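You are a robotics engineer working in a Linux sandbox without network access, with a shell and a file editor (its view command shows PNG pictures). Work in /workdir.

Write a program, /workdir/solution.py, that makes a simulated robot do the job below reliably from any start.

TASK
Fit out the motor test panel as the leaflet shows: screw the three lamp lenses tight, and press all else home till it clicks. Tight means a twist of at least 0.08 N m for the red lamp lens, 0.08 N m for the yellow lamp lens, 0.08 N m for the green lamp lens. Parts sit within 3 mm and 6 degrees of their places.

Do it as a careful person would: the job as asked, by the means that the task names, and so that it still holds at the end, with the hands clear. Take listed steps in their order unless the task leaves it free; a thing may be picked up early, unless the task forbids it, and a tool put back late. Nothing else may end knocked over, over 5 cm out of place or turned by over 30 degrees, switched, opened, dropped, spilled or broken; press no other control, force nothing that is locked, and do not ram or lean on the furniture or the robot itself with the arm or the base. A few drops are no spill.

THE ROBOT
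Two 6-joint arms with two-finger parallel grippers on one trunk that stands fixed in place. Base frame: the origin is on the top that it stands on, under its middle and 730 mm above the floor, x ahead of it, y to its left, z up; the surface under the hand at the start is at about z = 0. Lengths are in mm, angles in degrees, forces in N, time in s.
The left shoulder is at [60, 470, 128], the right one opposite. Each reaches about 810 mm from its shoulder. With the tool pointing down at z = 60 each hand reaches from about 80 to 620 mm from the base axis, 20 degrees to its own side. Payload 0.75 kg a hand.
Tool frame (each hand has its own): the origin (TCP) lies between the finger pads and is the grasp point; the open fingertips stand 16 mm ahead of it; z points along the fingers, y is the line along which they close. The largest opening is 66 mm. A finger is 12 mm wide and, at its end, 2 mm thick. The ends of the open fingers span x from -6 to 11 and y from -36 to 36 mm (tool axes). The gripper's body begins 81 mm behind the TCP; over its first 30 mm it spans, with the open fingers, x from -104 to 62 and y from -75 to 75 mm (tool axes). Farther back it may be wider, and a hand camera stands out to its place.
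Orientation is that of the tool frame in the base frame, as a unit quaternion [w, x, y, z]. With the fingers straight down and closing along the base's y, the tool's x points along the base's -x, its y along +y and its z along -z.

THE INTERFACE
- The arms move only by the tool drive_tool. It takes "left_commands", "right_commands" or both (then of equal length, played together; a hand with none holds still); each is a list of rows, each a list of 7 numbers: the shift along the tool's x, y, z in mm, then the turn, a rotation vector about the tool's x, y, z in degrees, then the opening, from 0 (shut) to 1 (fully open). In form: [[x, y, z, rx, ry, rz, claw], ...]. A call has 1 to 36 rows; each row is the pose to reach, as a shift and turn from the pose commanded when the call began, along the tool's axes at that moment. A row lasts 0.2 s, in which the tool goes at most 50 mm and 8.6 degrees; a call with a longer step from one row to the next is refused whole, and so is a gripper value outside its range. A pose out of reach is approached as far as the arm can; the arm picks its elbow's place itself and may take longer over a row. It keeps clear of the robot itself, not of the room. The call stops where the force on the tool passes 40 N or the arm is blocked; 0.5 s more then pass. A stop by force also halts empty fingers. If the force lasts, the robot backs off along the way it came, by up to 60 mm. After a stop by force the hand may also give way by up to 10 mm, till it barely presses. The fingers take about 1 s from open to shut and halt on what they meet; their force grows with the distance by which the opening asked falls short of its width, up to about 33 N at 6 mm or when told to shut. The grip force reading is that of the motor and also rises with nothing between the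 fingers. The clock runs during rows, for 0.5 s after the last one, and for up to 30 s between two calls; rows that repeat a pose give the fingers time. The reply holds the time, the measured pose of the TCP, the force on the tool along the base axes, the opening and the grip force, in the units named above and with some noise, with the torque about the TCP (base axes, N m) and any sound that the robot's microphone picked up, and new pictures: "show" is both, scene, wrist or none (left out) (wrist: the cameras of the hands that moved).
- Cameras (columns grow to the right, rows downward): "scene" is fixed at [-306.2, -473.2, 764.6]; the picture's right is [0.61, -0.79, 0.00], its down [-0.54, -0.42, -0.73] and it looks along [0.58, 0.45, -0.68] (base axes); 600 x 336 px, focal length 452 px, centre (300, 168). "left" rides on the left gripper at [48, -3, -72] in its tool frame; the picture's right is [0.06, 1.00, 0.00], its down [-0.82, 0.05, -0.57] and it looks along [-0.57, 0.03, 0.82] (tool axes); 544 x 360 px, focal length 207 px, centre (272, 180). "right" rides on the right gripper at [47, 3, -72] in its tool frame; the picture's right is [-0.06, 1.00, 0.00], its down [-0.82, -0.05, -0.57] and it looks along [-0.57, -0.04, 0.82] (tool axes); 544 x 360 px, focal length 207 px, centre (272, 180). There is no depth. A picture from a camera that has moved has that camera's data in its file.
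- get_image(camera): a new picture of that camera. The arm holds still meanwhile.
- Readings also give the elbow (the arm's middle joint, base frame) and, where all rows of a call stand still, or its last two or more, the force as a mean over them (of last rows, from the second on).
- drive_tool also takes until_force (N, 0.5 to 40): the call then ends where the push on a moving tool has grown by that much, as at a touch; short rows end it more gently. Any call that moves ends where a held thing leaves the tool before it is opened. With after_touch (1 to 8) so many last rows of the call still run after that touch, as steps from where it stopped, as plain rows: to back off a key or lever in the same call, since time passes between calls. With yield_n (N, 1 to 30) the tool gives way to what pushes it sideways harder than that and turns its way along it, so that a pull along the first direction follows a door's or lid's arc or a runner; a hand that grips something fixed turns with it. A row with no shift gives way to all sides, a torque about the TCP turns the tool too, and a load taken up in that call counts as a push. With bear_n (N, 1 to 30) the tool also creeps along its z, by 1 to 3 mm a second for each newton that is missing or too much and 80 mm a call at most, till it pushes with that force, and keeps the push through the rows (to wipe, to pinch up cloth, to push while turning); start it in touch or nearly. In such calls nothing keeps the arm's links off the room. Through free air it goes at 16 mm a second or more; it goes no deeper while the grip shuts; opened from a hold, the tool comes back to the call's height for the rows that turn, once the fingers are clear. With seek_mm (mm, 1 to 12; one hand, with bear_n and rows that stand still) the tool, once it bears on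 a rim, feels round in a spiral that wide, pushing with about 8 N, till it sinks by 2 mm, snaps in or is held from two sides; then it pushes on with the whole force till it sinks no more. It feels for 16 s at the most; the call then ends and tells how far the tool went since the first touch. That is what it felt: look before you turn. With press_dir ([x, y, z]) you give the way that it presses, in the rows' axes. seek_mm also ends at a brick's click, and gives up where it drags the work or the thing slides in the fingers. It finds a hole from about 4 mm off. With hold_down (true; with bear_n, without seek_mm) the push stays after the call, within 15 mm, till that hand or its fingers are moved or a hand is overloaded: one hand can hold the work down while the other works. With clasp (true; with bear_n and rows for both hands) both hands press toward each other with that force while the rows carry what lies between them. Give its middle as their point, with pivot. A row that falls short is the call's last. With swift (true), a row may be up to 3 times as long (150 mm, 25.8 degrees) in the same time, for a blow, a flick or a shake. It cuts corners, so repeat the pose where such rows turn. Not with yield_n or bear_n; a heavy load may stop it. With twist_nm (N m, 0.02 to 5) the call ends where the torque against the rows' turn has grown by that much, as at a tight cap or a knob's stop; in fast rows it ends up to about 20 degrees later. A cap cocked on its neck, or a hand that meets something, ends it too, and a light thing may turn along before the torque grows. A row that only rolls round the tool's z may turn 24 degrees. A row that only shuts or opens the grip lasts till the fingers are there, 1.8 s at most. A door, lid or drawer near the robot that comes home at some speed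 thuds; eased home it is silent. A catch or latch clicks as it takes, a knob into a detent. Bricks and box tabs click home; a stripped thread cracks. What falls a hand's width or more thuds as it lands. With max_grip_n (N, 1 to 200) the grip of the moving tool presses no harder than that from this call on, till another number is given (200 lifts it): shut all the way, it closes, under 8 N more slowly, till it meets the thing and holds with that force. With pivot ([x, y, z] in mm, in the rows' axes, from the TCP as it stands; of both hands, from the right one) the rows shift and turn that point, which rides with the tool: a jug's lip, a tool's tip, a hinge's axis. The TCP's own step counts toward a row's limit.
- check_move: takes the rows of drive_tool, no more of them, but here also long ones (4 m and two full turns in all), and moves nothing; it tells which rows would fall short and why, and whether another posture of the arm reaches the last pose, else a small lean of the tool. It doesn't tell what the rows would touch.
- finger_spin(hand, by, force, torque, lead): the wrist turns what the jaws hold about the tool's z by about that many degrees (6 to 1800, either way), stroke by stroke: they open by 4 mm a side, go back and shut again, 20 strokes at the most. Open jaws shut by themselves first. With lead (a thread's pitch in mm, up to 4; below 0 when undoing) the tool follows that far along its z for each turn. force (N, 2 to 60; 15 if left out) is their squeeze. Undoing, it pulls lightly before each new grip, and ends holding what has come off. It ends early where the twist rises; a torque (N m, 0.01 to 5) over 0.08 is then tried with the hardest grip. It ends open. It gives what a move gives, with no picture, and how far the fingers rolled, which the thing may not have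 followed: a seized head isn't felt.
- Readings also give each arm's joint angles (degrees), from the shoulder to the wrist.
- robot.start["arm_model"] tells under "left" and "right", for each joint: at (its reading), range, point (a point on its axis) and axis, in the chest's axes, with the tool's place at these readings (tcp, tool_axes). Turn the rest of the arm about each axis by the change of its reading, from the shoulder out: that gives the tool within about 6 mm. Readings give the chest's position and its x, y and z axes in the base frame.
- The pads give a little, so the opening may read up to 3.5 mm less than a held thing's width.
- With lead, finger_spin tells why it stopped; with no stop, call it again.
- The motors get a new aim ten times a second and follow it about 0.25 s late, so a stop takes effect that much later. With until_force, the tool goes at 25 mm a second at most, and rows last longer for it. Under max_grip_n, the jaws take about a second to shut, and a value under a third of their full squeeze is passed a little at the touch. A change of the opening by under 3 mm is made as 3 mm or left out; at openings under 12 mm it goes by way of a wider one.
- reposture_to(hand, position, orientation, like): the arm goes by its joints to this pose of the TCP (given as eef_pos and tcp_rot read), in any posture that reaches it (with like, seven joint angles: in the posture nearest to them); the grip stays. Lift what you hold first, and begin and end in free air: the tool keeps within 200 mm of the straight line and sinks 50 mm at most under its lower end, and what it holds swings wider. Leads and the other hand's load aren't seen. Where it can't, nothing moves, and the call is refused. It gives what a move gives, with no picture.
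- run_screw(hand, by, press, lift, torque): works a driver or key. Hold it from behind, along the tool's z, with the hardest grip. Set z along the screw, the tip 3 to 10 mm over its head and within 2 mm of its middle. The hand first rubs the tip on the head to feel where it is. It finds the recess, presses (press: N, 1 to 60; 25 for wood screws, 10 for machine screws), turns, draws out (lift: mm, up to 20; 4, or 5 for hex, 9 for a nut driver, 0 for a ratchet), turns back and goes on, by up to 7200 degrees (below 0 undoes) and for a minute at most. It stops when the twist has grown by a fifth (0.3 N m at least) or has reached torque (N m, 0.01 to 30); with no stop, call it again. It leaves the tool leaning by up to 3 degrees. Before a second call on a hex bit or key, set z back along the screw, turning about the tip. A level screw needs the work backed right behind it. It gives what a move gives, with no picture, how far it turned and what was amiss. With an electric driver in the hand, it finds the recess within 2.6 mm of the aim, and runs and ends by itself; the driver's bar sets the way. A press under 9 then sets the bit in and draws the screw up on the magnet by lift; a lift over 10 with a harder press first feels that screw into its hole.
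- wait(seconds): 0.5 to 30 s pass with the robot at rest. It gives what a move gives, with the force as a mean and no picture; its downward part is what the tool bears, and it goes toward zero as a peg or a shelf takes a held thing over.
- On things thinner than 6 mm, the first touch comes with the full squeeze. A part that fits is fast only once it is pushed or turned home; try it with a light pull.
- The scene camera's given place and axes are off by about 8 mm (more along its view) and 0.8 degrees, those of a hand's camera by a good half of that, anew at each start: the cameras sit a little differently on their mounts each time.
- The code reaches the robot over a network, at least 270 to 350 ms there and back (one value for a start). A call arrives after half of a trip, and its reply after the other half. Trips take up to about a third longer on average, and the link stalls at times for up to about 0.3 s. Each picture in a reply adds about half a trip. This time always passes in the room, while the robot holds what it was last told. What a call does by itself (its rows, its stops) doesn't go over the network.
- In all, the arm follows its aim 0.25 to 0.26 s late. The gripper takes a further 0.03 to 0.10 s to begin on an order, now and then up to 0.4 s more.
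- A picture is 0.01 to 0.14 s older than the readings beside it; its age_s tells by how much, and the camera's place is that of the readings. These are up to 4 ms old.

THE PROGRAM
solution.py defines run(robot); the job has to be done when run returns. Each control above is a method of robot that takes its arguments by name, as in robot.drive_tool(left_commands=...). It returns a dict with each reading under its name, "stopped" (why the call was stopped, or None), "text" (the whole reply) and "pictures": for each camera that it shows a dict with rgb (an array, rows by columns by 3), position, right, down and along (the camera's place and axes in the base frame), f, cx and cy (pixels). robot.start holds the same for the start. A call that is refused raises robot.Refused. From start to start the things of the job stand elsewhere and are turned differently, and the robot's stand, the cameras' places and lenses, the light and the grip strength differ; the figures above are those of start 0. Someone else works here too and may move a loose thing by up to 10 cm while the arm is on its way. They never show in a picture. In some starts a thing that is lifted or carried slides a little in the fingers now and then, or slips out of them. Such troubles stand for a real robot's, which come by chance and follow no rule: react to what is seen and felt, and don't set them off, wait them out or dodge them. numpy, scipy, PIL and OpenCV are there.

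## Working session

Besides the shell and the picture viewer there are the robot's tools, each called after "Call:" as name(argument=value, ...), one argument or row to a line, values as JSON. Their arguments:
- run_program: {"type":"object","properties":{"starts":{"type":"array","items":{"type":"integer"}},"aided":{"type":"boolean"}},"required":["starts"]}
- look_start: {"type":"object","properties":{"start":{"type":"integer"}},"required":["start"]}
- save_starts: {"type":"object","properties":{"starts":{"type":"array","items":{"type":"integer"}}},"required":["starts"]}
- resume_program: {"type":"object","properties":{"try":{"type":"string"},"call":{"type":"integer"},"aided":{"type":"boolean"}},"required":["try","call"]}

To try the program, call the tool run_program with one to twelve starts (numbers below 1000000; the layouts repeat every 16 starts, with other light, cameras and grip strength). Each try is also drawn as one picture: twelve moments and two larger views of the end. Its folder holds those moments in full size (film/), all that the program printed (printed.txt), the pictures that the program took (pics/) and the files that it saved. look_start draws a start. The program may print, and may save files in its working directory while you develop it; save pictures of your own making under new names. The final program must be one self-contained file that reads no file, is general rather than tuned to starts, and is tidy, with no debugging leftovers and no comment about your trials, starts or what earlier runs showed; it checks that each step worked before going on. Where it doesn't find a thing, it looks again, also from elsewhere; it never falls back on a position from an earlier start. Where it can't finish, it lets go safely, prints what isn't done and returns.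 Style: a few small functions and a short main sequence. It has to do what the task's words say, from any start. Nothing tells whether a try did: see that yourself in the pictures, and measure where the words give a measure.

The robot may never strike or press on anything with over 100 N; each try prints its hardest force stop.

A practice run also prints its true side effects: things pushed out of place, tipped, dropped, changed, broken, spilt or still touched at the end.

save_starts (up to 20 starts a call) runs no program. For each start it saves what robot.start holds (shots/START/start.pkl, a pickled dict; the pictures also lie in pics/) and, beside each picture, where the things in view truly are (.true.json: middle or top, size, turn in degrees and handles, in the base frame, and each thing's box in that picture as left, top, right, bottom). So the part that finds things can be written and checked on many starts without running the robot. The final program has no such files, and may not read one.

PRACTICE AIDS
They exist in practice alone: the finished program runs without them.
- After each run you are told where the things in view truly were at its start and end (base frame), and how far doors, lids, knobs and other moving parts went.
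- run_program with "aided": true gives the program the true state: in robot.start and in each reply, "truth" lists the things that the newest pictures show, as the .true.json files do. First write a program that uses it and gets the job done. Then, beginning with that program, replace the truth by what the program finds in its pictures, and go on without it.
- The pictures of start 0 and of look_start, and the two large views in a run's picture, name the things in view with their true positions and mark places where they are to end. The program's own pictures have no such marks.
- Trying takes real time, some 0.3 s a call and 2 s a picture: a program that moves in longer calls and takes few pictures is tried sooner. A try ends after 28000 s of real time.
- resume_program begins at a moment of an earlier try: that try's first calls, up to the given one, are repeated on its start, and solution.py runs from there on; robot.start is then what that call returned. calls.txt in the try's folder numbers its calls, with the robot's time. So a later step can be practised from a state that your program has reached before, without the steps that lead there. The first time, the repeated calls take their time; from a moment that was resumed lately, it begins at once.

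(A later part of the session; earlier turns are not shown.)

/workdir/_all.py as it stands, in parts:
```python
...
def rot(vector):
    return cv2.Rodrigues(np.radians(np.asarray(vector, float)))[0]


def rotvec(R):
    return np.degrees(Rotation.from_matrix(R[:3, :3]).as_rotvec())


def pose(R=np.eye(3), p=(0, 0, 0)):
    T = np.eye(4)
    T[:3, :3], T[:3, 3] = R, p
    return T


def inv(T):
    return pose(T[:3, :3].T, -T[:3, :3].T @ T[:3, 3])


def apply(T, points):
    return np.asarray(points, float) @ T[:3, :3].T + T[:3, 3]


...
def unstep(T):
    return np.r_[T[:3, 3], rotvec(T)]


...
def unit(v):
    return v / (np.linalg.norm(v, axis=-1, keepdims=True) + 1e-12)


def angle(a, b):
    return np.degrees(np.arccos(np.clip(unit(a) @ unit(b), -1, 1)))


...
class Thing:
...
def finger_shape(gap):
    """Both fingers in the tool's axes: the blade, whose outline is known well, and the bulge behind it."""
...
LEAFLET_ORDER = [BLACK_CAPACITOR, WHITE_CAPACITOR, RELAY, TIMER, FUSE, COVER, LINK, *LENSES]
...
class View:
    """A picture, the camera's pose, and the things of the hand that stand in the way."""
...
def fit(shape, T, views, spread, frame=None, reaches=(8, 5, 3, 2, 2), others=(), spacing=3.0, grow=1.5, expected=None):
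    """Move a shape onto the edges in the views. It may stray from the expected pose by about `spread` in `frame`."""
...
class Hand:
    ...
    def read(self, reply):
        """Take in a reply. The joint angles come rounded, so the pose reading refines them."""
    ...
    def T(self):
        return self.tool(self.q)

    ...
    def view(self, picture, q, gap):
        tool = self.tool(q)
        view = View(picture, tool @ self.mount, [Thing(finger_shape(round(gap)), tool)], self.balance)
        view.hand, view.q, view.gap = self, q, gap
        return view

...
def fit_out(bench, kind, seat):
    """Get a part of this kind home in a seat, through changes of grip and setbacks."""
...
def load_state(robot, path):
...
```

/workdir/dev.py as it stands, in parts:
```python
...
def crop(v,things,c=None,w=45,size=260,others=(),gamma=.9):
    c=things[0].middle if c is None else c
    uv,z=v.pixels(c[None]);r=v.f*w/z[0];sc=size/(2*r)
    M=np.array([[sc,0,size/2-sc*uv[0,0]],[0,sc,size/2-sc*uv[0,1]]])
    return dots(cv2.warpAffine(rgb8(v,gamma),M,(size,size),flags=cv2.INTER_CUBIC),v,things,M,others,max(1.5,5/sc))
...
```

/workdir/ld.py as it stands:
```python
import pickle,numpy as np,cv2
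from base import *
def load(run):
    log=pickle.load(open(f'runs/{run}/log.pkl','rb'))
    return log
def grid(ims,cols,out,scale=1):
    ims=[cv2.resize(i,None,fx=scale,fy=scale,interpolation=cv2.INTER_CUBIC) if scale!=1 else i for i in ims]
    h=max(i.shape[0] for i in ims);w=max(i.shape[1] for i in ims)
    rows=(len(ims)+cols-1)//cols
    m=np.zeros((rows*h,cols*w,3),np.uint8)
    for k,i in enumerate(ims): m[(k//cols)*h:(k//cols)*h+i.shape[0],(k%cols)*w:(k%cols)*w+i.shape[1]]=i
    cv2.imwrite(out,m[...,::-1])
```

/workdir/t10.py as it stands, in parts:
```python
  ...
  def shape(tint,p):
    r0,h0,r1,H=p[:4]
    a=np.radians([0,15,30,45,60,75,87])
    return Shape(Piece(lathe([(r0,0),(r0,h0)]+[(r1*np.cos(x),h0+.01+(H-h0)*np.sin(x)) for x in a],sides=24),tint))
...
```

```bash
cd /workdir; cat src/m_seat.py src/n_main.py src/y_rec.py; cat dev.py ed.py
```

```text
# ---------------------------------------------------------------- pushing and screwing home
PUSHES = [(10, 0), (14, 0), (18, 0), (22, 0), (16, 2.5), (27, 0), (32, 0)]  # force, and how wide to waggle under it
HOME_WITHIN, THREAD, STROKE, TURNING_SQUEEZE, TIGHT = 1.5, 1080, 310, 15, 0.16


def push_till_click(hand, tool, through):
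    for force, circle in PUSHES:
        if hand.clicked or hand.push(tool, force, through, circle):
            break
        note('push', force, pose_gap(tool, hand.T), hand.force)
    hand.push(tool, 0)


def insert(hand, tool, gap):
    """Lower the held part onto its seat, feel for the way in, and push till it clicks."""
    part, through = hand.load.part, apply(tool, hand.load.T[:3, 3])
    above, hand.clicked = shifted(tool, (part.kind.entry + 4) * Z), False
    hand.line(above)
    hand.settle(above, 0.7)
    note('above', pose_gap(tool, hand.T), hand.force)
    hand.line(shifted(above, -8 * Z), 15)
    for circle in (0, 1.5, 3, 4.5):
        if hand.push(tool, 5, through, circle):
            raise Trouble(f'the {part.kind.name} was stopped over its seat')
        note('feel', circle, pose_gap(tool, hand.T), hand.force)
        if hand.clicked or part.kind in LENSES or hand.T[2, 3] < tool[2, 3] + part.kind.entry - 2.5:
            break
    else:
        hand.load.tries_left = 0
        raise Trouble(f'the {part.kind.name} does not go in')
    if part.kind in LENSES:
        hand.push(tool, 0)
    else:
        push_till_click(hand, tool, through)
    let_go(hand, gap, 'placed')
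    if hand.clicked and part.kind not in LENSES:
        part.state = 'home'


def height_over_seat(bench, part, seat, views):
    """How far a part stands proud of its seat. One that does not stand straight over it is loose again."""
    for view in views[-1:]:
        check_panel(bench, view)
    T, others, views = bench.panel.T @ seat, bench.things(part), [view.hand.renewed(view) for view in views]
    found = max((fit_part(part.kind, shifted(T, z * Z), views, others, (2, 2, 4, 4, 4, 4)) for z in (0, part.kind.entry)), key=lambda found: found.score)
    note('over seat', found.match, found.count, found.T[:3, 3] - T[:3, 3], angle(found.T[:3, 2], T[:3, 2]), views=views, things=[Thing(part.shape, found.T)])
    part.T = found.T
    if found.match < 0.3 or not stands_in(part, T):
        part.state = 'loose'
        raise Trouble(f'the {part.kind.name} is not in its socket')
    part.T = shifted(T, (found.T[2, 3] - T[2, 3]) * Z)
    return found.T[2, 3] - T[2, 3]


def press_home(bench, part, seat):
    """Press a part that stands in its socket with both fingertips, till it clicks."""
    before = height_over_seat(bench, part, seat, look_at(bench, part.middle))
    for hand in bench.hands:
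        hand.clicked = False
    hand, tool, top = touch_top(bench, part)
    push_till_click(hand, tool, top)
    hand.line(shifted(hand.T, HOVER * Z))
    if not hand.clicked and min(before, height_over_seat(bench, part, seat, look_at(bench, part.middle))) > HOME_WITHIN:
        part.state = 'loose'
        raise Trouble(f'the {part.kind.name} does not click home')
    part.T, part.state = bench.panel.T @ seat, 'home'


def turn_stroke(hand, part, tool, gap):
    """Grip a lens and turn it as far as the wrist goes. Returns whether it came tight. The grip slips before the thread
    can strip, but slipping fingers roll off the lens, so the end of the thread is felt for in small steps."""
    hand.set_gap(0, TURNING_SQUEEZE)
    start, turned, resisted = hand.T, 0, 0
    hand.push(tool, 4)
    while turned < STROKE and resisted < 3 and hand.holds(part.kind.widths[0] + 1) and np.linalg.norm(pose_gap(start, hand.T)[:2]) < 3.5:
        by = 4 if resisted else min(np.clip(THREAD - 30 - part.turned, 8, 78), STROKE - turned)
        twist = hand.roll(by)
        turned, part.turned, resisted = turned + by, part.turned + by, resisted + (twist > TIGHT)
        note('turn', part.turned, twist, pose_gap(start, hand.T)[:3], hand.force, hand.reply[hand.name + '_torque'][2], hand.gap)
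    if turned < STROKE:
        part.turned = max(part.turned, THREAD)
    note('stroke', resisted)
    hand.push(tool @ pose(rot(-hand.side * (hand.q - hand.joints(tool))[5] * Z)), 0)
    hand.set_gap(gap)
    if resisted < 3:
        hand.roll(-turned, 23)
        hand.settle(tool, 1.2, 2)
    return resisted == 3


def screw_home(bench, part, seat):
    """Screw a lens that stands on its neck down till it is tight, with the hand's own axis on the lamp's."""
    place = (bench.panel.T @ seat)[:3, 3] + 22 * Z
    hand, tool, gap = easiest(bench, part, [pointing_down(place, yaw) for yaw in range(0, 360, 90)], part.kind.widths[0])
    tool = tool @ pose(rot((-STROKE / 2 + hand.side * hand.joints(tool)[5]) * Z))
    height_over_seat(bench, part, seat, [look_from(bench, hand, shifted(tool, HOVER * Z), gap)])
    tool[:2, 3] = (bench.panel.T @ seat)[:2, 3]
    hand.line(shifted(tool, 25 * Z))
    hand.line(tool, 60)
    hand.settle(tool, 0.9)
    tight = any(turn_stroke(hand, part, tool, gap) for _ in range(6))
    hand.line(shifted(hand.T, HOVER * Z))
    if height_over_seat(bench, part, seat, look_at(bench, part.middle)) > 2.4:
        part.state = 'loose'
        raise Trouble(f'the {part.kind.name} has not taken the thread')
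    if not tight:
        raise Trouble(f'the {part.kind.name} is not tight yet')
    part.state = 'home'
# ---------------------------------------------------------------- the job
def make_room(bench, part, seat):
    """Free a hemmed-in part: move the neighbour that is in the way, or else the part itself."""
    for other in sorted(bench.standing(part), key=lambda other: np.linalg.norm(other.middle - part.middle))[:3]:
        if other.state == 'loose' and np.isfinite(Plan(bench, part, seat, other).take()[0]):
            locate(bench, other)
            cost, *way = Plan(bench, other, None).take()
            if np.isfinite(cost):
                note('MOVE NEIGHBOUR', other.kind.name)
                pick(bench, other, *way)
                return deliver(bench, other, None)
    note('DRAG')
    drag_clear(bench, part)


def take_up(bench, part, seat):
    """Get a loose part into a hand, in a grip with which it can go on."""
    locate(bench, part)
    if found_in_seat(bench, part, seat, HOME_WITHIN):
        part.state = 'placed'
        return
    cost, *way = Plan(bench, part, seat).take()
    note('take', cost, way[0].name, way[1][:3, 3], angle(way[1][:3, 2], -Z), way[2], way[3])
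    if np.isfinite(cost):
        pick(bench, part, *way)
    else:
        make_room(bench, part, seat)


def deliver(bench, part, seat):
    """Take a held part to its seat, or else to a place from which a better grip can be had."""
    hand = next(hand for hand in bench.hands if hand.load)
    cost, to_seat, tool, gap = Plan(bench, part, seat if hand.load.tries_left > 0 else None).put(hand)
    note('deliver', cost, to_seat, tool[:3, 3], angle(tool[:3, 2], -Z), gap)
    hand.load.tries_left -= 1
    goal = inv(bench.panel.T) @ tool @ hand.load.T
    view = look_from(bench, hand, shifted(tool, HOVER * Z), None)
    look_in_hand(hand, view)
    if to_seat:
        check_panel(bench, view)
    now = bench.panel.T @ goal @ inv(hand.load.T)
    if np.linalg.norm(pose_gap(tool, now)) > 9:
        raise Trouble(f'the {part.kind.name} has slid in the fingers')
    (insert if to_seat else put_down)(hand, now, gap)
    if cost == PUT_BACK_COST:
        raise Trouble(f'the {part.kind.name} could only be put back')


def recover(bench):
    """After a setback: see what the hands still hold, and lift them out of what they are among."""
    for hand in bench.hands:
        hand.read(hand.robot.wait(seconds=0.5))
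        hand.shunned.append(hand.goal)
        if hand.load and hand.gap < min(hand.load.width - 5, 9):
            hand.load.part.T, hand.load.part.state, hand.load = hand.T @ hand.load.T, 'lost', None
        elif hand.load and not hand.holds(hand.load.width):
            hand.load.width = hand.gap + 1
        if not hand.load and not hand.claw:
            hand.set_gap(max(hand.gap + 10, 24))
        if Space(bench.things()).free_room(hand, hand.q[None], hand.gap)[0] < 10:
            with contextlib.suppress(Trouble):
                hand.line(shifted(hand.T, HOVER * Z), 60)


def next_part(bench, kind, seat):
    """The part to go on with: one that is in a hand, unaccounted for or on the panel, or else the one of this kind that lies best."""
    def rank(part):
        if part.state != 'loose':
            return URGENCY.index(part.state),
        return URGENCY.index(part.state), not bench.on_panel(part.middle), part.setbacks + min(Plan(bench, part, seat).take()[0], 20) / 10
    parts = [part for part in bench.parts if part.state == 'held'] or [part for part in bench.parts if part.kind is kind and part.state != 'home']
    return min(parts, key=rank) if len(parts) > 1 else parts[0]


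def fit_out(bench, kind, seat):
    """Get a part of this kind home in a seat, through changes of grip and setbacks."""
    steps = {'lost': seek, 'loose': take_up, 'held': deliver, 'placed': screw_home if kind in LENSES else press_home}
    for _ in range(32):
        part = next_part(bench, kind, seat)
        try:
            steps[part.state](bench, part, seat if part.kind is kind else None)
        except (Trouble, bench.robot.Refused) as trouble:
            print(f'{trouble}; trying again')
            note('TROUBLE', trouble)
            part.setbacks += 1
            recover(bench)
        if part.state == 'home':
            note('HOME', kind.name)
            part.T = bench.panel.T @ seat
            return
    raise Trouble(f'giving up on the {kind.name}')


def hands_off(bench):
    """Put down what is still held, and leave both hands open and clear."""
    for hand in bench.hands:
        for _ in range(3):
            try:
                recover(bench)
                if hand.load:
                    deliver(bench, hand.load.part, None)
                park(bench, hand)
                break
            except (Trouble, bench.robot.Refused) as trouble:
                print(trouble)


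def run(robot):
    bench = Bench(robot)
    to_do = [(kind, seat) for kind in LEAFLET_ORDER for seat in kind.seats]
    try:
        survey(bench)
        while to_do:
            fit_out(bench, *to_do[0])
            to_do.pop(0)
    except (Trouble, robot.Refused) as trouble:
        print(trouble)
    hands_off(bench)
    print('Not done: ' + ', '.join(kind.name for kind, _ in to_do) if to_do else 'All parts are home and the lenses are tight.')
import os, pickle, time
np.set_printoptions(suppress=True, precision=2, linewidth=200)
START = int(os.getcwd().split('start')[-1].split('_')[0]) if 'start' in os.getcwd() else -1
REC = None
NOTE_N = [0]


def _dots(im, v, things, M):
    for t in things:
        s = outline(t.shape, t.T, v, spacing=2)
        if not len(s):
            continue
        u, _ = v.pixels(apply(t.T, s[:, :3]))
        g, su = find_edges(t.shape, s, u, v, 2)
        for p, a, b in zip(u @ M[:, :2].T + M[:, 2], g, su):
            cv2.circle(im, tuple(np.round(p).astype(int)), 1, (0, 255, 255) if abs(a) < .8 and b > .3 else (255, 0, 255), -1)
    return im


def _crop(v, things, w=50, size=240):
    uv, z = v.pixels(things[0].middle[None])
    w = max(w * .7, np.linalg.norm(np.ptp(things[0].shape.corners, axis=0)) * .65)
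    sc = size / (2 * v.f * w / max(z[0], 30))
    M = np.array([[sc, 0, size / 2 - sc * uv[0, 0]], [0, sc, size / 2 - sc * uv[0, 1]]])
    im = np.clip(255 * (np.clip(v.rgb * v.balance, 0, 255) / 255) ** .8, 0, 255).astype(np.uint8)
    return _dots(cv2.warpAffine(im, M, (size, size), flags=cv2.INTER_CUBIC), v, things, M)


def note(*what, views=(), things=()):
    text = ' '.join(('%.2f' % w if isinstance(w, (float, np.floating)) else ' '.join(str(w).split()).replace('[ ', '[')) for w in what)
    line = '%d %.0fs %s' % (REC.n if REC else 0, REC.clock if REC else 0, text)
    if REC and REC.live:
        open('notes.txt', 'a').write(line + '\n')
    else:
        print(line)
    for v in views:
        os.makedirs('n', exist_ok=True)
        im = _crop(v, things)
        cv2.putText(im, line[:34], (2, 12), 0, .42, (255, 255, 255))
        NOTE_N[0] += 1
        cv2.imwrite('n/%04d_%04d.jpg' % (REC.n if REC else 0, NOTE_N[0]), im[..., ::-1])


class Recorder:
    """Logs every call and its reply."""
    live = True

    def __init__(self, robot):
        global REC
        REC, self.robot, self.n, self.clock, self.Refused = self, robot, 0, 0, robot.Refused
        self.file, self.start, self.truth = open('rec.pkl', 'wb'), robot.start, {}
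        self.keep('start', {}, robot.start)

    def keep(self, name, args, reply):
        slim = dict(reply) if isinstance(reply, dict) else reply
        if isinstance(reply, dict):
            self.clock = reply.get('clock', self.clock)
            slim['pictures'] = {k: {**p, 'rgb': cv2.imencode('.png', np.asarray(p['rgb']))[1]} for k, p in (reply.get('pictures') or {}).items()}
            self.truth = reply.get('truth', self.truth)
            extra = [l for l in reply.get('text', '').split('\n') if l and not l.startswith(("stops so far", 'left_', 'right_', 'clock', 'chest', 'left joints', 'right joints'))]
            if extra and name not in ('start', 'get_image'):
                note('   >', name, ' | '.join(e[:260] for e in extra if 'picture' not in e and 'truth' not in e[:8])) if any('picture' not in e and 'truth' not in e[:8] for e in extra) else None
        pickle.dump((name, args, slim), self.file)
        self.file.flush()

    def __getattr__(self, name):
        def call(**args):
            try:
                reply = getattr(self.robot, name)(**args)
            except self.robot.Refused as refusal:
                note('   > REFUSED', name, refusal)
                self.keep(name, args, str(refusal))
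                raise
            self.n += 1
            self.keep(name, args, reply)
            return reply
        return call


def save_state(bench, tag):
    index = {id(t): k for k, t in enumerate(bench.hands)}
    state = dict(hands=[{k: v for k, v in h.__dict__.items() if k not in ('robot', 'reply', 'load', 'other')} for h in bench.hands],
                 parts=[{k: v for k, v in p.__dict__.items() if k not in ('kind', 'shape', 'found')} for p in bench.parts], panel=bench.panel.T, leaflet=bench.leaflet.T,
                 boards={k: b.T for k, b in bench.boards.items()}, sightings=[(index[id(s[0])], s[1], *s[3:]) for s in bench.sightings])
    pickle.dump(state, open('state_%d.pkl' % REC.n, 'wb'))


def load_state(robot, path):
    state, bench = pickle.load(open(path, 'rb')), Bench.__new__(Bench)
    bench.parts = [Part(kind) for kind in LEAFLET_ORDER for _ in kind.seats]
    for p, d in zip(bench.parts, state['parts']):
        p.__dict__.update(d)
    bench.robot = robot
    bench.hands, bench.false_finds, bench.chance = [], [], np.random.default_rng(0)
    for d in state['hands']:
        h = Hand.__new__(Hand)
        h.__dict__.update({'shunned': [], 'goal': d['q'], 'aim_known': True, **d}, robot=robot, reply={}, clicked=False, load=None)
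        bench.hands.append(h)
    bench.hands[0].other, bench.hands[1].other = reversed(bench.hands)
    bench.trunk, bench.panel, bench.leaflet = Thing(TRUNK, np.eye(4)), Thing(PANEL, state['panel']), Thing(LEAFLET, state['leaflet'])
    bench.boards = {1: Thing(FUSE_BOARD, state['boards'][1]), -1: Thing(RELAY_BOARD, state['boards'][-1])}
    bench.sightings = [(bench.hands[s[0]], s[1], bench.panel, *s[2:]) for s in state['sightings']]
    return bench
"""development helpers: loads the src parts into one namespace"""
import glob,pickle,os,sys,time,json
_src=''.join(open(f).read() for f in sorted(glob.glob('/workdir/src/[a-y]_*.py')))
open('/workdir/_all.py','w').write(_src)
exec(compile(_src,'/workdir/_all.py','exec'),globals())
from ld import grid,load
np.set_printoptions(suppress=True,precision=2,linewidth=200)
def rgb8(v,gamma=1.): return np.clip(255*(np.clip(v.rgb*v.balance,0,255)/255)**gamma,0,255).astype(np.uint8)
def dots(im,v,things,M,others=(),spacing=1.5):
    for t in things:
        s=outline(t.shape,t.T,v,[o for o in others if o is not t],spacing=spacing)
        if not len(s): continue
        u,_=v.pixels(apply(t.T,s[:,:3]));g,su=find_edges(t.shape,s,u,v,2)
        for p,a,b in zip(u@M[:,:2].T+M[:,2],g,su): cv2.circle(im,tuple(np.round(p).astype(int)),1,(0,255,255) if abs(a)<.8 and b>.3 else (255,0,255),-1)
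    return im
def draw(v,things,scale=2,gamma=.9,others=()):
    M=np.array([[scale,0,(scale-1)/2],[0,scale,(scale-1)/2]],float)
    return dots(cv2.warpAffine(rgb8(v,gamma),M,(int(544*scale),int(360*scale)),flags=cv2.INTER_CUBIC),v,things,M,others,5/scale)
def crop(v,things,c=None,w=45,size=260,others=(),gamma=.9):
    c=things[0].middle if c is None else c
    uv,z=v.pixels(c[None]);r=v.f*w/z[0];sc=size/(2*r)
    M=np.array([[sc,0,size/2-sc*uv[0,0]],[0,sc,size/2-sc*uv[0,1]]])
    return dots(cv2.warpAffine(rgb8(v,gamma),M,(size,size),flags=cv2.INTER_CUBIC),v,things,M,others,max(1.5,5/sc))
def rec(run,pictures=False):
    f=open('/workdir/runs/%s/rec.pkl'%run,'rb');out=[]
    while True:
        try: n,a,r=pickle.load(f)
        except EOFError: return out
        if isinstance(r,dict):
            if pictures:
                for p in r['pictures'].values(): p['rgb']=cv2.imdecode(p['rgb'],1)
            out.append((n,a,r))
def notes_pic(run,lo,hi,out='v/a.png',cols=7):
    fs=[f for f in sorted(glob.glob('/workdir/runs/%s/n/*.jpg'%run)) if lo<=int(os.path.basename(f)[:4])<=hi]
    grid([cv2.imread(f)[...,::-1] for f in fs],cols,out)
def top_view(B,c,w=90,size=420,tools=(),apart=()):
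    sp=Space(B.things(*apart));im=np.zeros((size,size,3),np.uint8)+(60,90,70);sc=size/(2*w)
    px=lambda P:np.round(np.c_[size/2-(P[:,1]-c[1])*sc,size/2-(P[:,0]-c[0])*sc]).astype(np.int32)
    im=im.astype(np.uint8);ps=[(apply(t.T,t.shape[k].points),t) for t in B.things() for k in t.shape.solids]
    for P,t in sorted(ps,key=lambda x:x[0][:,2].max()):
        z=P[:,2].max();col=(int(min(255,90+z*3)),)*3 if not hasattr(t,'kind') else (int(min(255,120+z*3)),90,60)
        h=cv2.convexHull(px(P));cv2.fillConvexPoly(im,h,col);cv2.polylines(im,[h],True,(0,0,0))
    for T,g in tools:
        for p in px(apply(T,both_fingers(FINGERTIP,g))): cv2.circle(im,tuple(p),1,(0,255,255),-1)
    return im
def replay_views(run,calls,state=None):
    r=rec(run,True)
    fs=sorted(glob.glob('/workdir/runs/%s/state_*.pkl'%run),key=lambda f:int(f.split('_')[-1][:-4]))
    f=[f for f in fs if int(f.split('_')[-1][:-4])<=(state or calls[0])][-1]
    B=load_state(None,f); vs=[]
    for i in calls:
        x=r[i][2]
        for h in B.hands:
            if h.name in x['pictures']:
                h.read(x); vs.append(h.view(x['pictures'][h.name],h.q,h.gap))
    return B,vs,r
def sub(f,a,b,n=1):
    f='/workdir/'+f;s=open(f).read();assert s.count(a)==n,(f,a,s.count(a));open(f,'w').write(s.replace(a,b))
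def cut(f,a,b,new):
    f='/workdir/'+f;s=open(f).read();i=s.index(a);j=s.index(b,i+1) if b else len(s);open(f,'w').write(s[:i]+new+s[j:])
```

```bash
cd /workdir; cat t21.py; cat a9.py; grep -n "SLID" -B1 -A3 runs/013_start78/notes.txt | cut -c1-220 | head -60
```

```text
from dev import *
import glob,re
cases=[]
for run in sorted(glob.glob('runs/01[13]_*')):
    run=run[5:]; r=None
    for l in open('runs/%s/notes.txt'%run):
        m=re.match(r'(\d+) \S+ locate (\w+) lamp lens',l)
        if not m: continue
        r=r or rec(run); i=int(m.group(1)); last=None
        for j in range(i+1):
            for t in r[j][2].get('truth') or []:
                if t['name']==m.group(2)+' lamp lens': last=t
        calls=[j for j in range(i,i-5,-1) if r[j][2]['pictures']][:2][::-1]
        if last: cases.append((run,calls,m.group(2),last,l.strip()[:110]))
out=[]
for run,calls,col,t,l in cases:
    if t['tilt']>20:
        print(run,calls,t['centre'],t['tilt'],l)
        B,vs,r=replay_views(run,calls)
        for v in vs: v.hand=None
        k=['red','yellow','green'].index(col)
        out.append((run,calls,k,t,[(v.picture,v.T,v.balance,[x.T for x in v.in_hand],v.gap) for v in vs]))
pickle.dump(out,open('cache/lenscases.pkl','wb'))
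print(len(cases))
import sys,re,glob
for f in sorted(sum([glob.glob('runs/%s_start*/notes.txt'%r) for r in sys.argv[1:]],[])):
    L=[l.rstrip() for l in open(f)];kind='';lean=[0,0]
    for i,l in enumerate(L):
        w=l.split()
        if w[2]=='locate': kind=' '.join(x for x in w[3:6] if x[0].isalpha())
        if w[2]=='take': lean=[w[-3],w[-3]];k=0
        if w[2]=='deliver': lean[1]=w[-2]
        if w[2]=='in':
            k+=1
            if L[i+1].split()[2]=='SLID':
                nxt=[x for x in L[i:] if 'HOME' in x or 'TROUBLE' in x or 'put down' in x or 'over seat' in x][0]
                print(f[5:16],w[0],kind,k,lean,' '.join(w[4:9]),l[l.rindex('['):],'->',' '.join(nxt.split()[2:])[:40])
259-276 721s in hand 0.51 0.13 45 0.93 40 [-0. 0.06 0.01 0.21 0. 0.09] [-3.52 -0.09 8.75 -0.59 18.55 0.55]
260:276 721s SLID
261-276 721s panel 0.90 355 [-0.62 0.28 -0.05]
262-276 721s TROUBLE the link plug has slid in the fingers
263-278 724s deliver 0.35 True [334.79 54.86 72.63] 22.05 47.50
--
356-427 1105s in hand 0.82 0.71 67 0.89 68 [-0.01 -0.22 0. -0.6 0.03 -0.19] [0.13 -0.29 0.5 -0.45 -1.12 0.06]
357:427 1105s SLID
358-427 1105s panel 0.81 217 [-0.01 0.04 -0.03]
359-433 1116s above [1.33 0.26 13.75 0.2 -0.29 -0. ] [0.2 1.4 -0.6]
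360-435 1120s feel 0 [0.98 0.46 8.19 0.05 -0.04 -0.15] [-1. 0.3 4.9]
--
374-451 1174s in hand 0.50 0.19 47 0.88 45 [0.06 0.03 0.02 0.03 -0.17 0.01] [-3.67 -0.02 6.02 1.16 14.74 -0.99]
375:451 1174s SLID
376-451 1174s panel 0.81 137 [-0.06 -0.02 -0.47]
377-451 1174s TROUBLE the link plug has slid in the fingers
378-453 1177s deliver 1.50 True [335.16 7.99 71.79] 18.54 47.50
--
388-465 1217s in hand 0.68 0.35 41 0.82 44 [-0.03 -0. -0.01 0.32 0.03 0.02] [6.12 -0.36 -3.6 0.19 -19.46 -0.36]
389:465 1217s SLID
390-465 1217s TROUBLE the link plug has slid in the fingers
391-467 1220s deliver 4.08 False [390.68 442.64 28.31] 51.93 47.50
392-468 1224s in hand 0.82 0.85 44 0.89 44 [0.16 -0.2 0.03 -0.54 -0.77 0.03] [0.36 -0.07 0.47 -0.17 -2.6 0.23]
```

```bash
cd /workdir; ls old/src_013; ls runs/013_start78/*.pkl; cat > t22.py <<'EOF'
"""replay an old run with the old source, and dump the inputs of look_in_hand"""
import glob,pickle,sys,os
src=''.join(open(f).read() for f in sorted(glob.glob('/workdir/old/src_013/[a-y]_*.py')))
exec(compile(src,'old','exec'),globals())
def rec_all(run):
    f=open('/workdir/runs/%s/rec.pkl'%run,'rb');out=[]
    while True:
        try: n,a,r=pickle.load(f)
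        except EOFError: return out
        if isinstance(r,dict): out.append((n,a,r))
class Done(BaseException): pass
class Replay:
    class Refused(Exception): pass
    def __init__(s,r,n,last): s.r,s.n,s.last=r,n,last
    def __getattr__(s,name):
        def call(**a):
            s.n+=1
            if s.n>s.last or s.r[s.n][0]!=name: raise Done
            x=dict(s.r[s.n][2]); x['pictures']={k:{**p,'rgb':cv2.imdecode(p['rgb'],1)} for k,p in x['pictures'].items()}
            return x
        return call
note=lambda *a,**k:None
cases=[];_l=look_in_hand
def look_in_hand(hand,view):
    L=hand.load
    c=dict(run=run,n=R.n,kind=L.part.kind.name,T=L.T.copy(),width=L.width,pictures=[v.picture for v in L.views]+[view.picture],mount=hand.mount,balance=hand.balance,handT=hand.T)
    _l(hand,view)
    c['after']=L.T.copy();cases.append(c)
for run in sys.argv[1:]:
    r=rec_all(run);lines=[l.split() for l in open('runs/%s/notes.txt'%run)]
    slid=[int(w[0]) for w in lines if w[2]=='SLID']
    states=sorted(int(f.split('_')[-1][:-4]) for f in glob.glob('runs/%s/state_*.pkl'%run))
    todo=[(k,s) for k in LEAFLET_ORDER for s in k.seats]
    for i,n in enumerate(states):
        end=states[i+1] if i+1<len(states) else len(r)-1
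        mine=[s for s in slid if n<s<=end]
        if not mine: continue
        R=Replay(r,n,max(mine)); B=load_state(R,'runs/%s/state_%d.pkl'%(run,n))
        for h in B.hands: h.read(r[n][2]); h.reply=dict(r[n][2],pictures={})
        try: fit_out(B,*todo[i])
        except Done: pass
        print(run,n,mine,R.n,flush=True)
pickle.dump(cases,open('cache/inhand.pkl','wb'))
for c in cases: print(c['run'],c['n'],c['kind'],unstep(c['after']@inv(c['T'])))
EOF
time python3 t22.py 013_start78 2>&1 | tail -30
```

```text
a_geom.py
b_kin.py
c_shape.py
d_parts.py
e_fit.py
f_hand.py
g_find.py
h_world.py
i_space.py
j_plan.py
k_look.py
l_handle.py
m_seat.py
n_main.py
y_rec.py
runs/013_start78/rec.pkl
runs/013_start78/state_108.pkl
runs/013_start78/state_134.pkl
runs/013_start78/state_210.pkl
runs/013_start78/state_230.pkl
runs/013_start78/state_249.pkl
runs/013_start78/state_267.pkl
runs/013_start78/state_30.pkl
runs/013_start78/state_380.pkl
runs/013_start78/state_441.pkl
runs/013_start78/state_47.pkl
runs/013_start78/state_513.pkl
runs/013_start78/state_580.pkl
runs/013_start78/state_651.pkl
runs/013_start78/state_66.pkl
the link plug has slid in the fingers; trying again
013_start78 267 [276] 277
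013_start78 380 [427] 428
the link plug has slid in the fingers; trying again
the link plug does not go in; trying again
the link plug has slid in the fingers; trying again
013_start78 441 [451, 465] 466
013_start78 275 link plug [-1.31 -0.13 -0.28  0.4   5.35  0.11]
013_start78 276 link plug [-3.52 -0.09  8.75 -0.59 18.55  0.55]
013_start78 387 link plug [ 0.28  0.05  0.13 -0.14 -0.67  0.12]
013_start78 388 link plug [ 0.18  0.1   0.06  0.89 -0.77  0.22]
013_start78 403 link plug [ 0.46 -0.16  0.11 -0.17 -1.68 -0.03]
013_start78 405 link plug [ 0.14 -0.02 -0.01 -0.1  -0.63  0.01]
013_start78 426 link plug [-0.44  0.03 -0.15 -0.16  0.75  0.05]
013_start78 427 link plug [ 0.13 -0.29  0.5  -0.45 -1.12  0.06]
013_start78 449 link plug [-0.31  0.43 -0.23  0.23 -0.68 -0.68]
013_start78 451 link plug [-3.67 -0.02  6.02  1.16 14.74 -0.99]
013_start78 454 link plug [-0.01  0.01 -0.    0.63 -0.09  0.16]
013_start78 465 link plug [  6.12  -0.36  -3.6    0.19 -19.46  -0.36]
real	0m21.629s
user	0m21.179s
sys	0m0.269s
```

```bash
cd /workdir; time python3 t22.py $(ls runs | grep ^013_) 2>&1 | grep -v "trying again" | tail -80
```

```text
013_start64 637 [661] 662
013_start65 266 [273] 274
013_start66 64 [73] 69
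013_start66 267 [275] 276
013_start68 68 [92] 93
013_start68 590 [600] 594
013_start69 64 [106] 107
013_start70 30 [38] 39
013_start70 84 [93] 94
013_start70 107 [116] 117
013_start70 202 [226] 207
013_start78 267 [276] 277
013_start78 380 [427] 428
013_start78 441 [451, 465] 466
013_start79 69 [77] 71
013_start79 417 [424] 425
013_start64 645 yellow lamp lens [ 0.39  0.09  0.2  -0.05 -0.52  1.37]
013_start64 646 yellow lamp lens [-0.02 -0.26 -0.04  0.12 -0.44  1.2 ]
013_start64 660 yellow lamp lens [-0.17 -0.58 -0.06 -0.27 -0.03 -0.76]
013_start64 661 yellow lamp lens [-0.91  0.59  1.8   0.3  -0.68  0.77]
013_start65 273 red lamp lens [ 1.16  0.13 -1.66 -0.21  0.16 -0.29]
013_start66 274 link plug [ 0.1   0.18  0.04  0.23  0.04 -0.07]
013_start66 275 link plug [-0.99 -0.36  0.88 -0.92  3.69 -0.27]
013_start68 76 orange relay [ 0.06 -0.32  0.01 -0.13 -0.65 -0.11]
013_start68 77 orange relay [ 0.06 -0.03  0.09  0.06 -0.08  0.05]
013_start68 91 orange relay [-0.05 -0.3  -0.11  0.86 -1.23 -0.  ]
013_start68 92 orange relay [-0.86 -0.02  2.42 -0.31  0.8  -0.08]
013_start69 105 white capacitor [ 0.04  0.19  0.    0.28 -0.41 -0.31]
013_start69 106 white capacitor [ 1.09 -0.15  0.38 -0.43 -6.96  0.73]
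013_start70 37 black capacitor [ 0.52  0.02  0.29  0.72 -0.11  0.59]
013_start70 38 black capacitor [ 2.47  0.13  5.44 -0.11  3.34 -0.47]
013_start70 91 orange relay [-0.04 -0.22  0.   -0.48  0.43 -0.13]
013_start70 93 orange relay [ 0.24 -0.31  5.68 -0.28  5.72  0.18]
013_start70 115 blue timer [ 0.06 -0.36 -0.07 -0.35 -0.37  0.25]
013_start70 116 blue timer [ 0.1   0.24  3.14  0.83 -0.91  0.02]
013_start78 275 link plug [-1.31 -0.13 -0.28  0.4   5.35  0.11]
013_start78 276 link plug [-3.52 -0.09  8.75 -0.59 18.55  0.55]
013_start78 387 link plug [ 0.28  0.05  0.13 -0.14 -0.67  0.12]
013_start78 388 link plug [ 0.18  0.1   0.06  0.89 -0.77  0.22]
013_start78 403 link plug [ 0.46 -0.16  0.11 -0.17 -1.68 -0.03]
013_start78 405 link plug [ 0.14 -0.02 -0.01 -0.1  -0.63  0.01]
013_start78 426 link plug [-0.44  0.03 -0.15 -0.16  0.75  0.05]
013_start78 427 link plug [ 0.13 -0.29  0.5  -0.45 -1.12  0.06]
013_start78 449 link plug [-0.31  0.43 -0.23  0.23 -0.68 -0.68]
013_start78 451 link plug [-3.67 -0.02  6.02  1.16 14.74 -0.99]
013_start78 454 link plug [-0.01  0.01 -0.    0.63 -0.09  0.16]
013_start78 465 link plug [  6.12  -0.36  -3.6    0.19 -19.46  -0.36]
013_start79 424 green lamp lens [ 1.96  0.09 -2.22  0.67 -0.15 -0.18]
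real	0m58.409s
user	0m57.104s
sys	0m0.814s
```

```bash
cd /workdir; cat > t23.py <<'EOF'
from dev import *
cases=pickle.load(open('cache/inhand.pkl','rb'))
ims=[]
for c in cases:
    d=unstep(c['after']@inv(c['T']))
    if np.linalg.norm(d)<2.5: continue
    kind=[k for k in LEAFLET_ORDER if k.name==c['kind']][0]
    new=View(c['pictures'][-1],c['mount'],[Thing(finger_shape(round(c['width'])),np.eye(4))],c['balance'])
    mid=apply(c['T'],kind.shape.middle)
    sight=unit(mid-c['mount'][:3,3]); frame=pose(rot(angle(Z,sight)*unit(np.cross(Z,sight))),8*Z)
    down=c['handT'][:3,:3].T@-Z
    print(c['run'],c['n'],c['kind'],'down',down,'mid',mid)
    res=[]
    for x,z,turn in [(0,0,0)]+list(itertools.product((-5,5),(-5,5),(-18,0,18))):
        T=pose(rot(turn*Y),(x,0,z+10))@pose(p=-10*Z)@c['T']
        f=fit(kind.shape,T,[new],(3,.7,3,2,1+18/4,2),frame,(10,7,5,3,2,2),spacing=4,grow=1)
        res.append((f.score,f.match,f.count,apply(f.T,kind.shape.middle)-mid,rotvec(f.T@inv(c['T']))[1],f.T))
    res.sort(key=lambda r:-r[0])
    for r in res[:6]: print('    %.1f %.2f %d'%r[:3],r[3],'%.1f'%r[4])
    best=max(res,key=lambda r:r[0]-0.3*abs(r[4]))
    print('  ->',best[3],best[4])
    if c['kind']=='link plug':
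        ims+=[crop(new,[Thing(kind.shape,T)],mid,w=32) for T in (c['T'],res[0][5],best[5])]
grid(ims,6,'v/a.png')
EOF
python3 t23.py
```

```text
013_start66 275 link plug down [ 0.82 -0.    0.58] mid [ 7.    0.09 18.8 ]
    33.9 0.96 61 [ 0.2  -0.1   0.38] 3.7
    32.1 0.93 61 [-0.05 -0.06  1.11] 4.0
    32.0 0.94 59 [ 0.42 -0.13 -0.12] 4.4
    30.4 0.90 61 [ 0.39 -0.06  1.06] 8.8
    26.8 0.85 60 [ 0.07 -0.02  2.37] 17.1
    16.3 0.67 60 [-0.18 -0.07 -0.49] -7.2
  -> [ 0.2  -0.1   0.38] 3.6914350806968326
013_start68 92 orange relay down [ 0.68 -0.01  0.73] mid [ 6.41 -0.38  7.54]
    41.4 0.81 102 [-0.75  0.04  2.14] 0.3
    40.6 0.80 102 [-0.67 -0.06  2.6 ] 2.5
    33.8 0.72 104 [-0.6  -0.13  3.96] 5.8
    27.0 0.66 104 [-0.2   0.12  0.56] 1.2
    21.8 0.62 101 [1.27 0.16 1.98] -1.2
    21.0 0.61 100 [-0.63  0.23 -0.11] -6.6
  -> [-0.75  0.04  2.14] 0.34163361989019886
013_start69 106 white capacitor down [0.61 0.   0.79] mid [11.41  0.07 20.8 ]
    37.0 0.72 116 [-1.52  0.14  1.61] -7.0
    37.0 0.72 116 [-1.54  0.14  1.7 ] -6.9
    36.5 0.72 115 [-1.52  0.13  1.61] -6.9
    36.4 0.72 115 [-1.53  0.14  1.66] -6.9
    36.0 0.72 114 [-1.54  0.13  1.7 ] -6.9
    35.2 0.71 115 [-1.52  0.14  1.33] -7.0
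  -> [-1.52  0.14  1.61] -6.958148773975294
013_start70 38 black capacitor down [ 0.8  -0.    0.59] mid [-0.55 -0.05  4.92]
    56.4 0.73 172 [2.75 0.14 5.46] 3.3
    56.2 0.73 171 [2.77 0.11 5.44] 3.4
    56.2 0.73 172 [2.75 0.13 5.48] 3.4
    55.7 0.72 172 [2.76 0.14 5.5 ] 3.5
    55.7 0.73 171 [2.74 0.12 5.47] 3.3
    11.8 0.48 149 [ 3.41 -0.42  2.95] -5.7
  -> [2.75 0.14 5.46] 3.337224433610695
013_start70 93 orange relay down [ 0.74 -0.    0.67] mid [ 2.6  -0.15  8.38]
    44.6 0.78 116 [ 1.11 -0.29  5.35] 5.9
    44.6 0.80 111 [ 0.71 -0.2   4.87] 2.5
    44.3 0.79 115 [ 1.03 -0.23  5.35] 5.4
    43.3 0.79 111 [ 0.63 -0.24  4.62] 1.4
    42.3 0.77 115 [ 1.1  -0.25  5.45] 6.2
    39.9 0.77 109 [ 0.45 -0.02  3.51] -2.4
  -> [ 0.71 -0.2   4.87] 2.45128611070639
013_start70 116 blue timer down [ 0.76 -0.    0.65] mid [ 6.07 -0.27  6.18]
    45.4 0.76 127 [0.   0.17 3.34] -0.7
    44.0 0.72 136 [-0.07  0.2   2.69] -3.1
    43.3 0.74 128 [-0.    0.15  3.08] -1.3
    41.0 0.70 137 [0.   0.2  2.58] -2.6
    40.6 0.71 129 [0.12 0.26 3.89] 1.6
    13.2 0.50 135 [ 1.22 -0.45  2.34] 8.1
  -> [0.   0.17 3.34] -0.6575788239522381
013_start78 275 link plug down [0.74 0.   0.68] mid [-0.3   0.02 19.83]
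    23.0 0.92 44 [ 0.32 -0.23  0.04] 5.0
    21.4 0.94 40 [-0.52 -0.3   1.46] 3.7
    17.8 0.84 40 [-2.46  0.28  4.86] 0.9
    17.4 0.72 55 [ 7.48 -1.33 -8.92] 20.9
    16.1 0.82 38 [-4.43  0.32  8.03] -2.6
    4.4 0.50 46 [ 0.51 -0.09  1.11] -16.0
  -> [ 0.32 -0.23  0.04] 5.024411120948325
013_start78 276 link plug down [-0.65 -0.02  0.76] mid [ 0.24 -0.25 19.49]
    21.0 0.93 40 [2.67 0.14 7.66] 18.6
    20.9 0.91 41 [0.87 0.05 3.24] 3.0
    20.5 0.91 40 [0.32 0.17 4.28] 2.4
    20.4 0.91 40 [ 1.89 -0.07  7.57] 15.4
    11.7 0.64 48 [ 2.84 -0.08  3.16] 12.1
    7.4 0.57 44 [0.02 0.11 1.39] -5.3
  -> [0.87 0.05 3.24] 2.975412324505365
013_start78 451 link plug down [-0.55  0.02  0.84] mid [ 0.86  0.36 20.15]
    21.8 0.88 45 [ 1.43 -0.48  5.14] 14.7
    20.7 0.94 38 [-1.27 -0.13  5.6 ] 0.6
    20.6 0.96 37 [-2.28 -0.4   7.58] -0.7
    20.3 0.91 40 [-0.92 -0.15  4.92] 1.0
    19.8 0.95 36 [-2.74 -0.34  8.41] -1.4
    19.7 0.93 37 [ 0.78 -0.3   6.71] 15.7
  -> [-1.27 -0.13  5.6 ] 0.5641228263510507
013_start78 465 link plug down [ 0.94 -0.02  0.34] mid [ 2.25 -0.38 25.28]
    18.4 0.82 44 [-2.44 -0.43 -4.29] -19.5
    16.9 0.87 36 [-5.86  0.45  1.93] -24.6
    16.4 0.77 44 [-0.64 -0.27 -0.78] 6.5
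    16.2 0.77 44 [-0.22 -0.47 -1.8 ] 5.4
    16.0 0.76 44 [-0.14 -0.46 -1.98] 5.3
    15.3 0.81 37 [-1.32 -0.06  0.77] 7.5
  -> [-0.22 -0.47 -1.8 ] 5.40559145642422
013_start79 424 green lamp lens down [0.05 0.   1.  ] mid [2.66 0.   7.39]
    24.9 0.87 53 [ 2.37  0.   -2.73] -1.8
    24.3 0.86 53 [ 0.74 -0.02 -0.82] 3.9
    24.2 0.86 53 [ 2.05  0.03 -2.38] -0.9
    22.7 0.83 53 [ 1.75  0.07 -1.99] 0.2
    22.1 0.82 53 [ 1.05  0.05 -1.16] 3.0
    20.6 0.79 53 [-0.79 -0.23  0.45] 15.5
  -> [ 2.37  0.   -2.73] -1.7916871072610356
```

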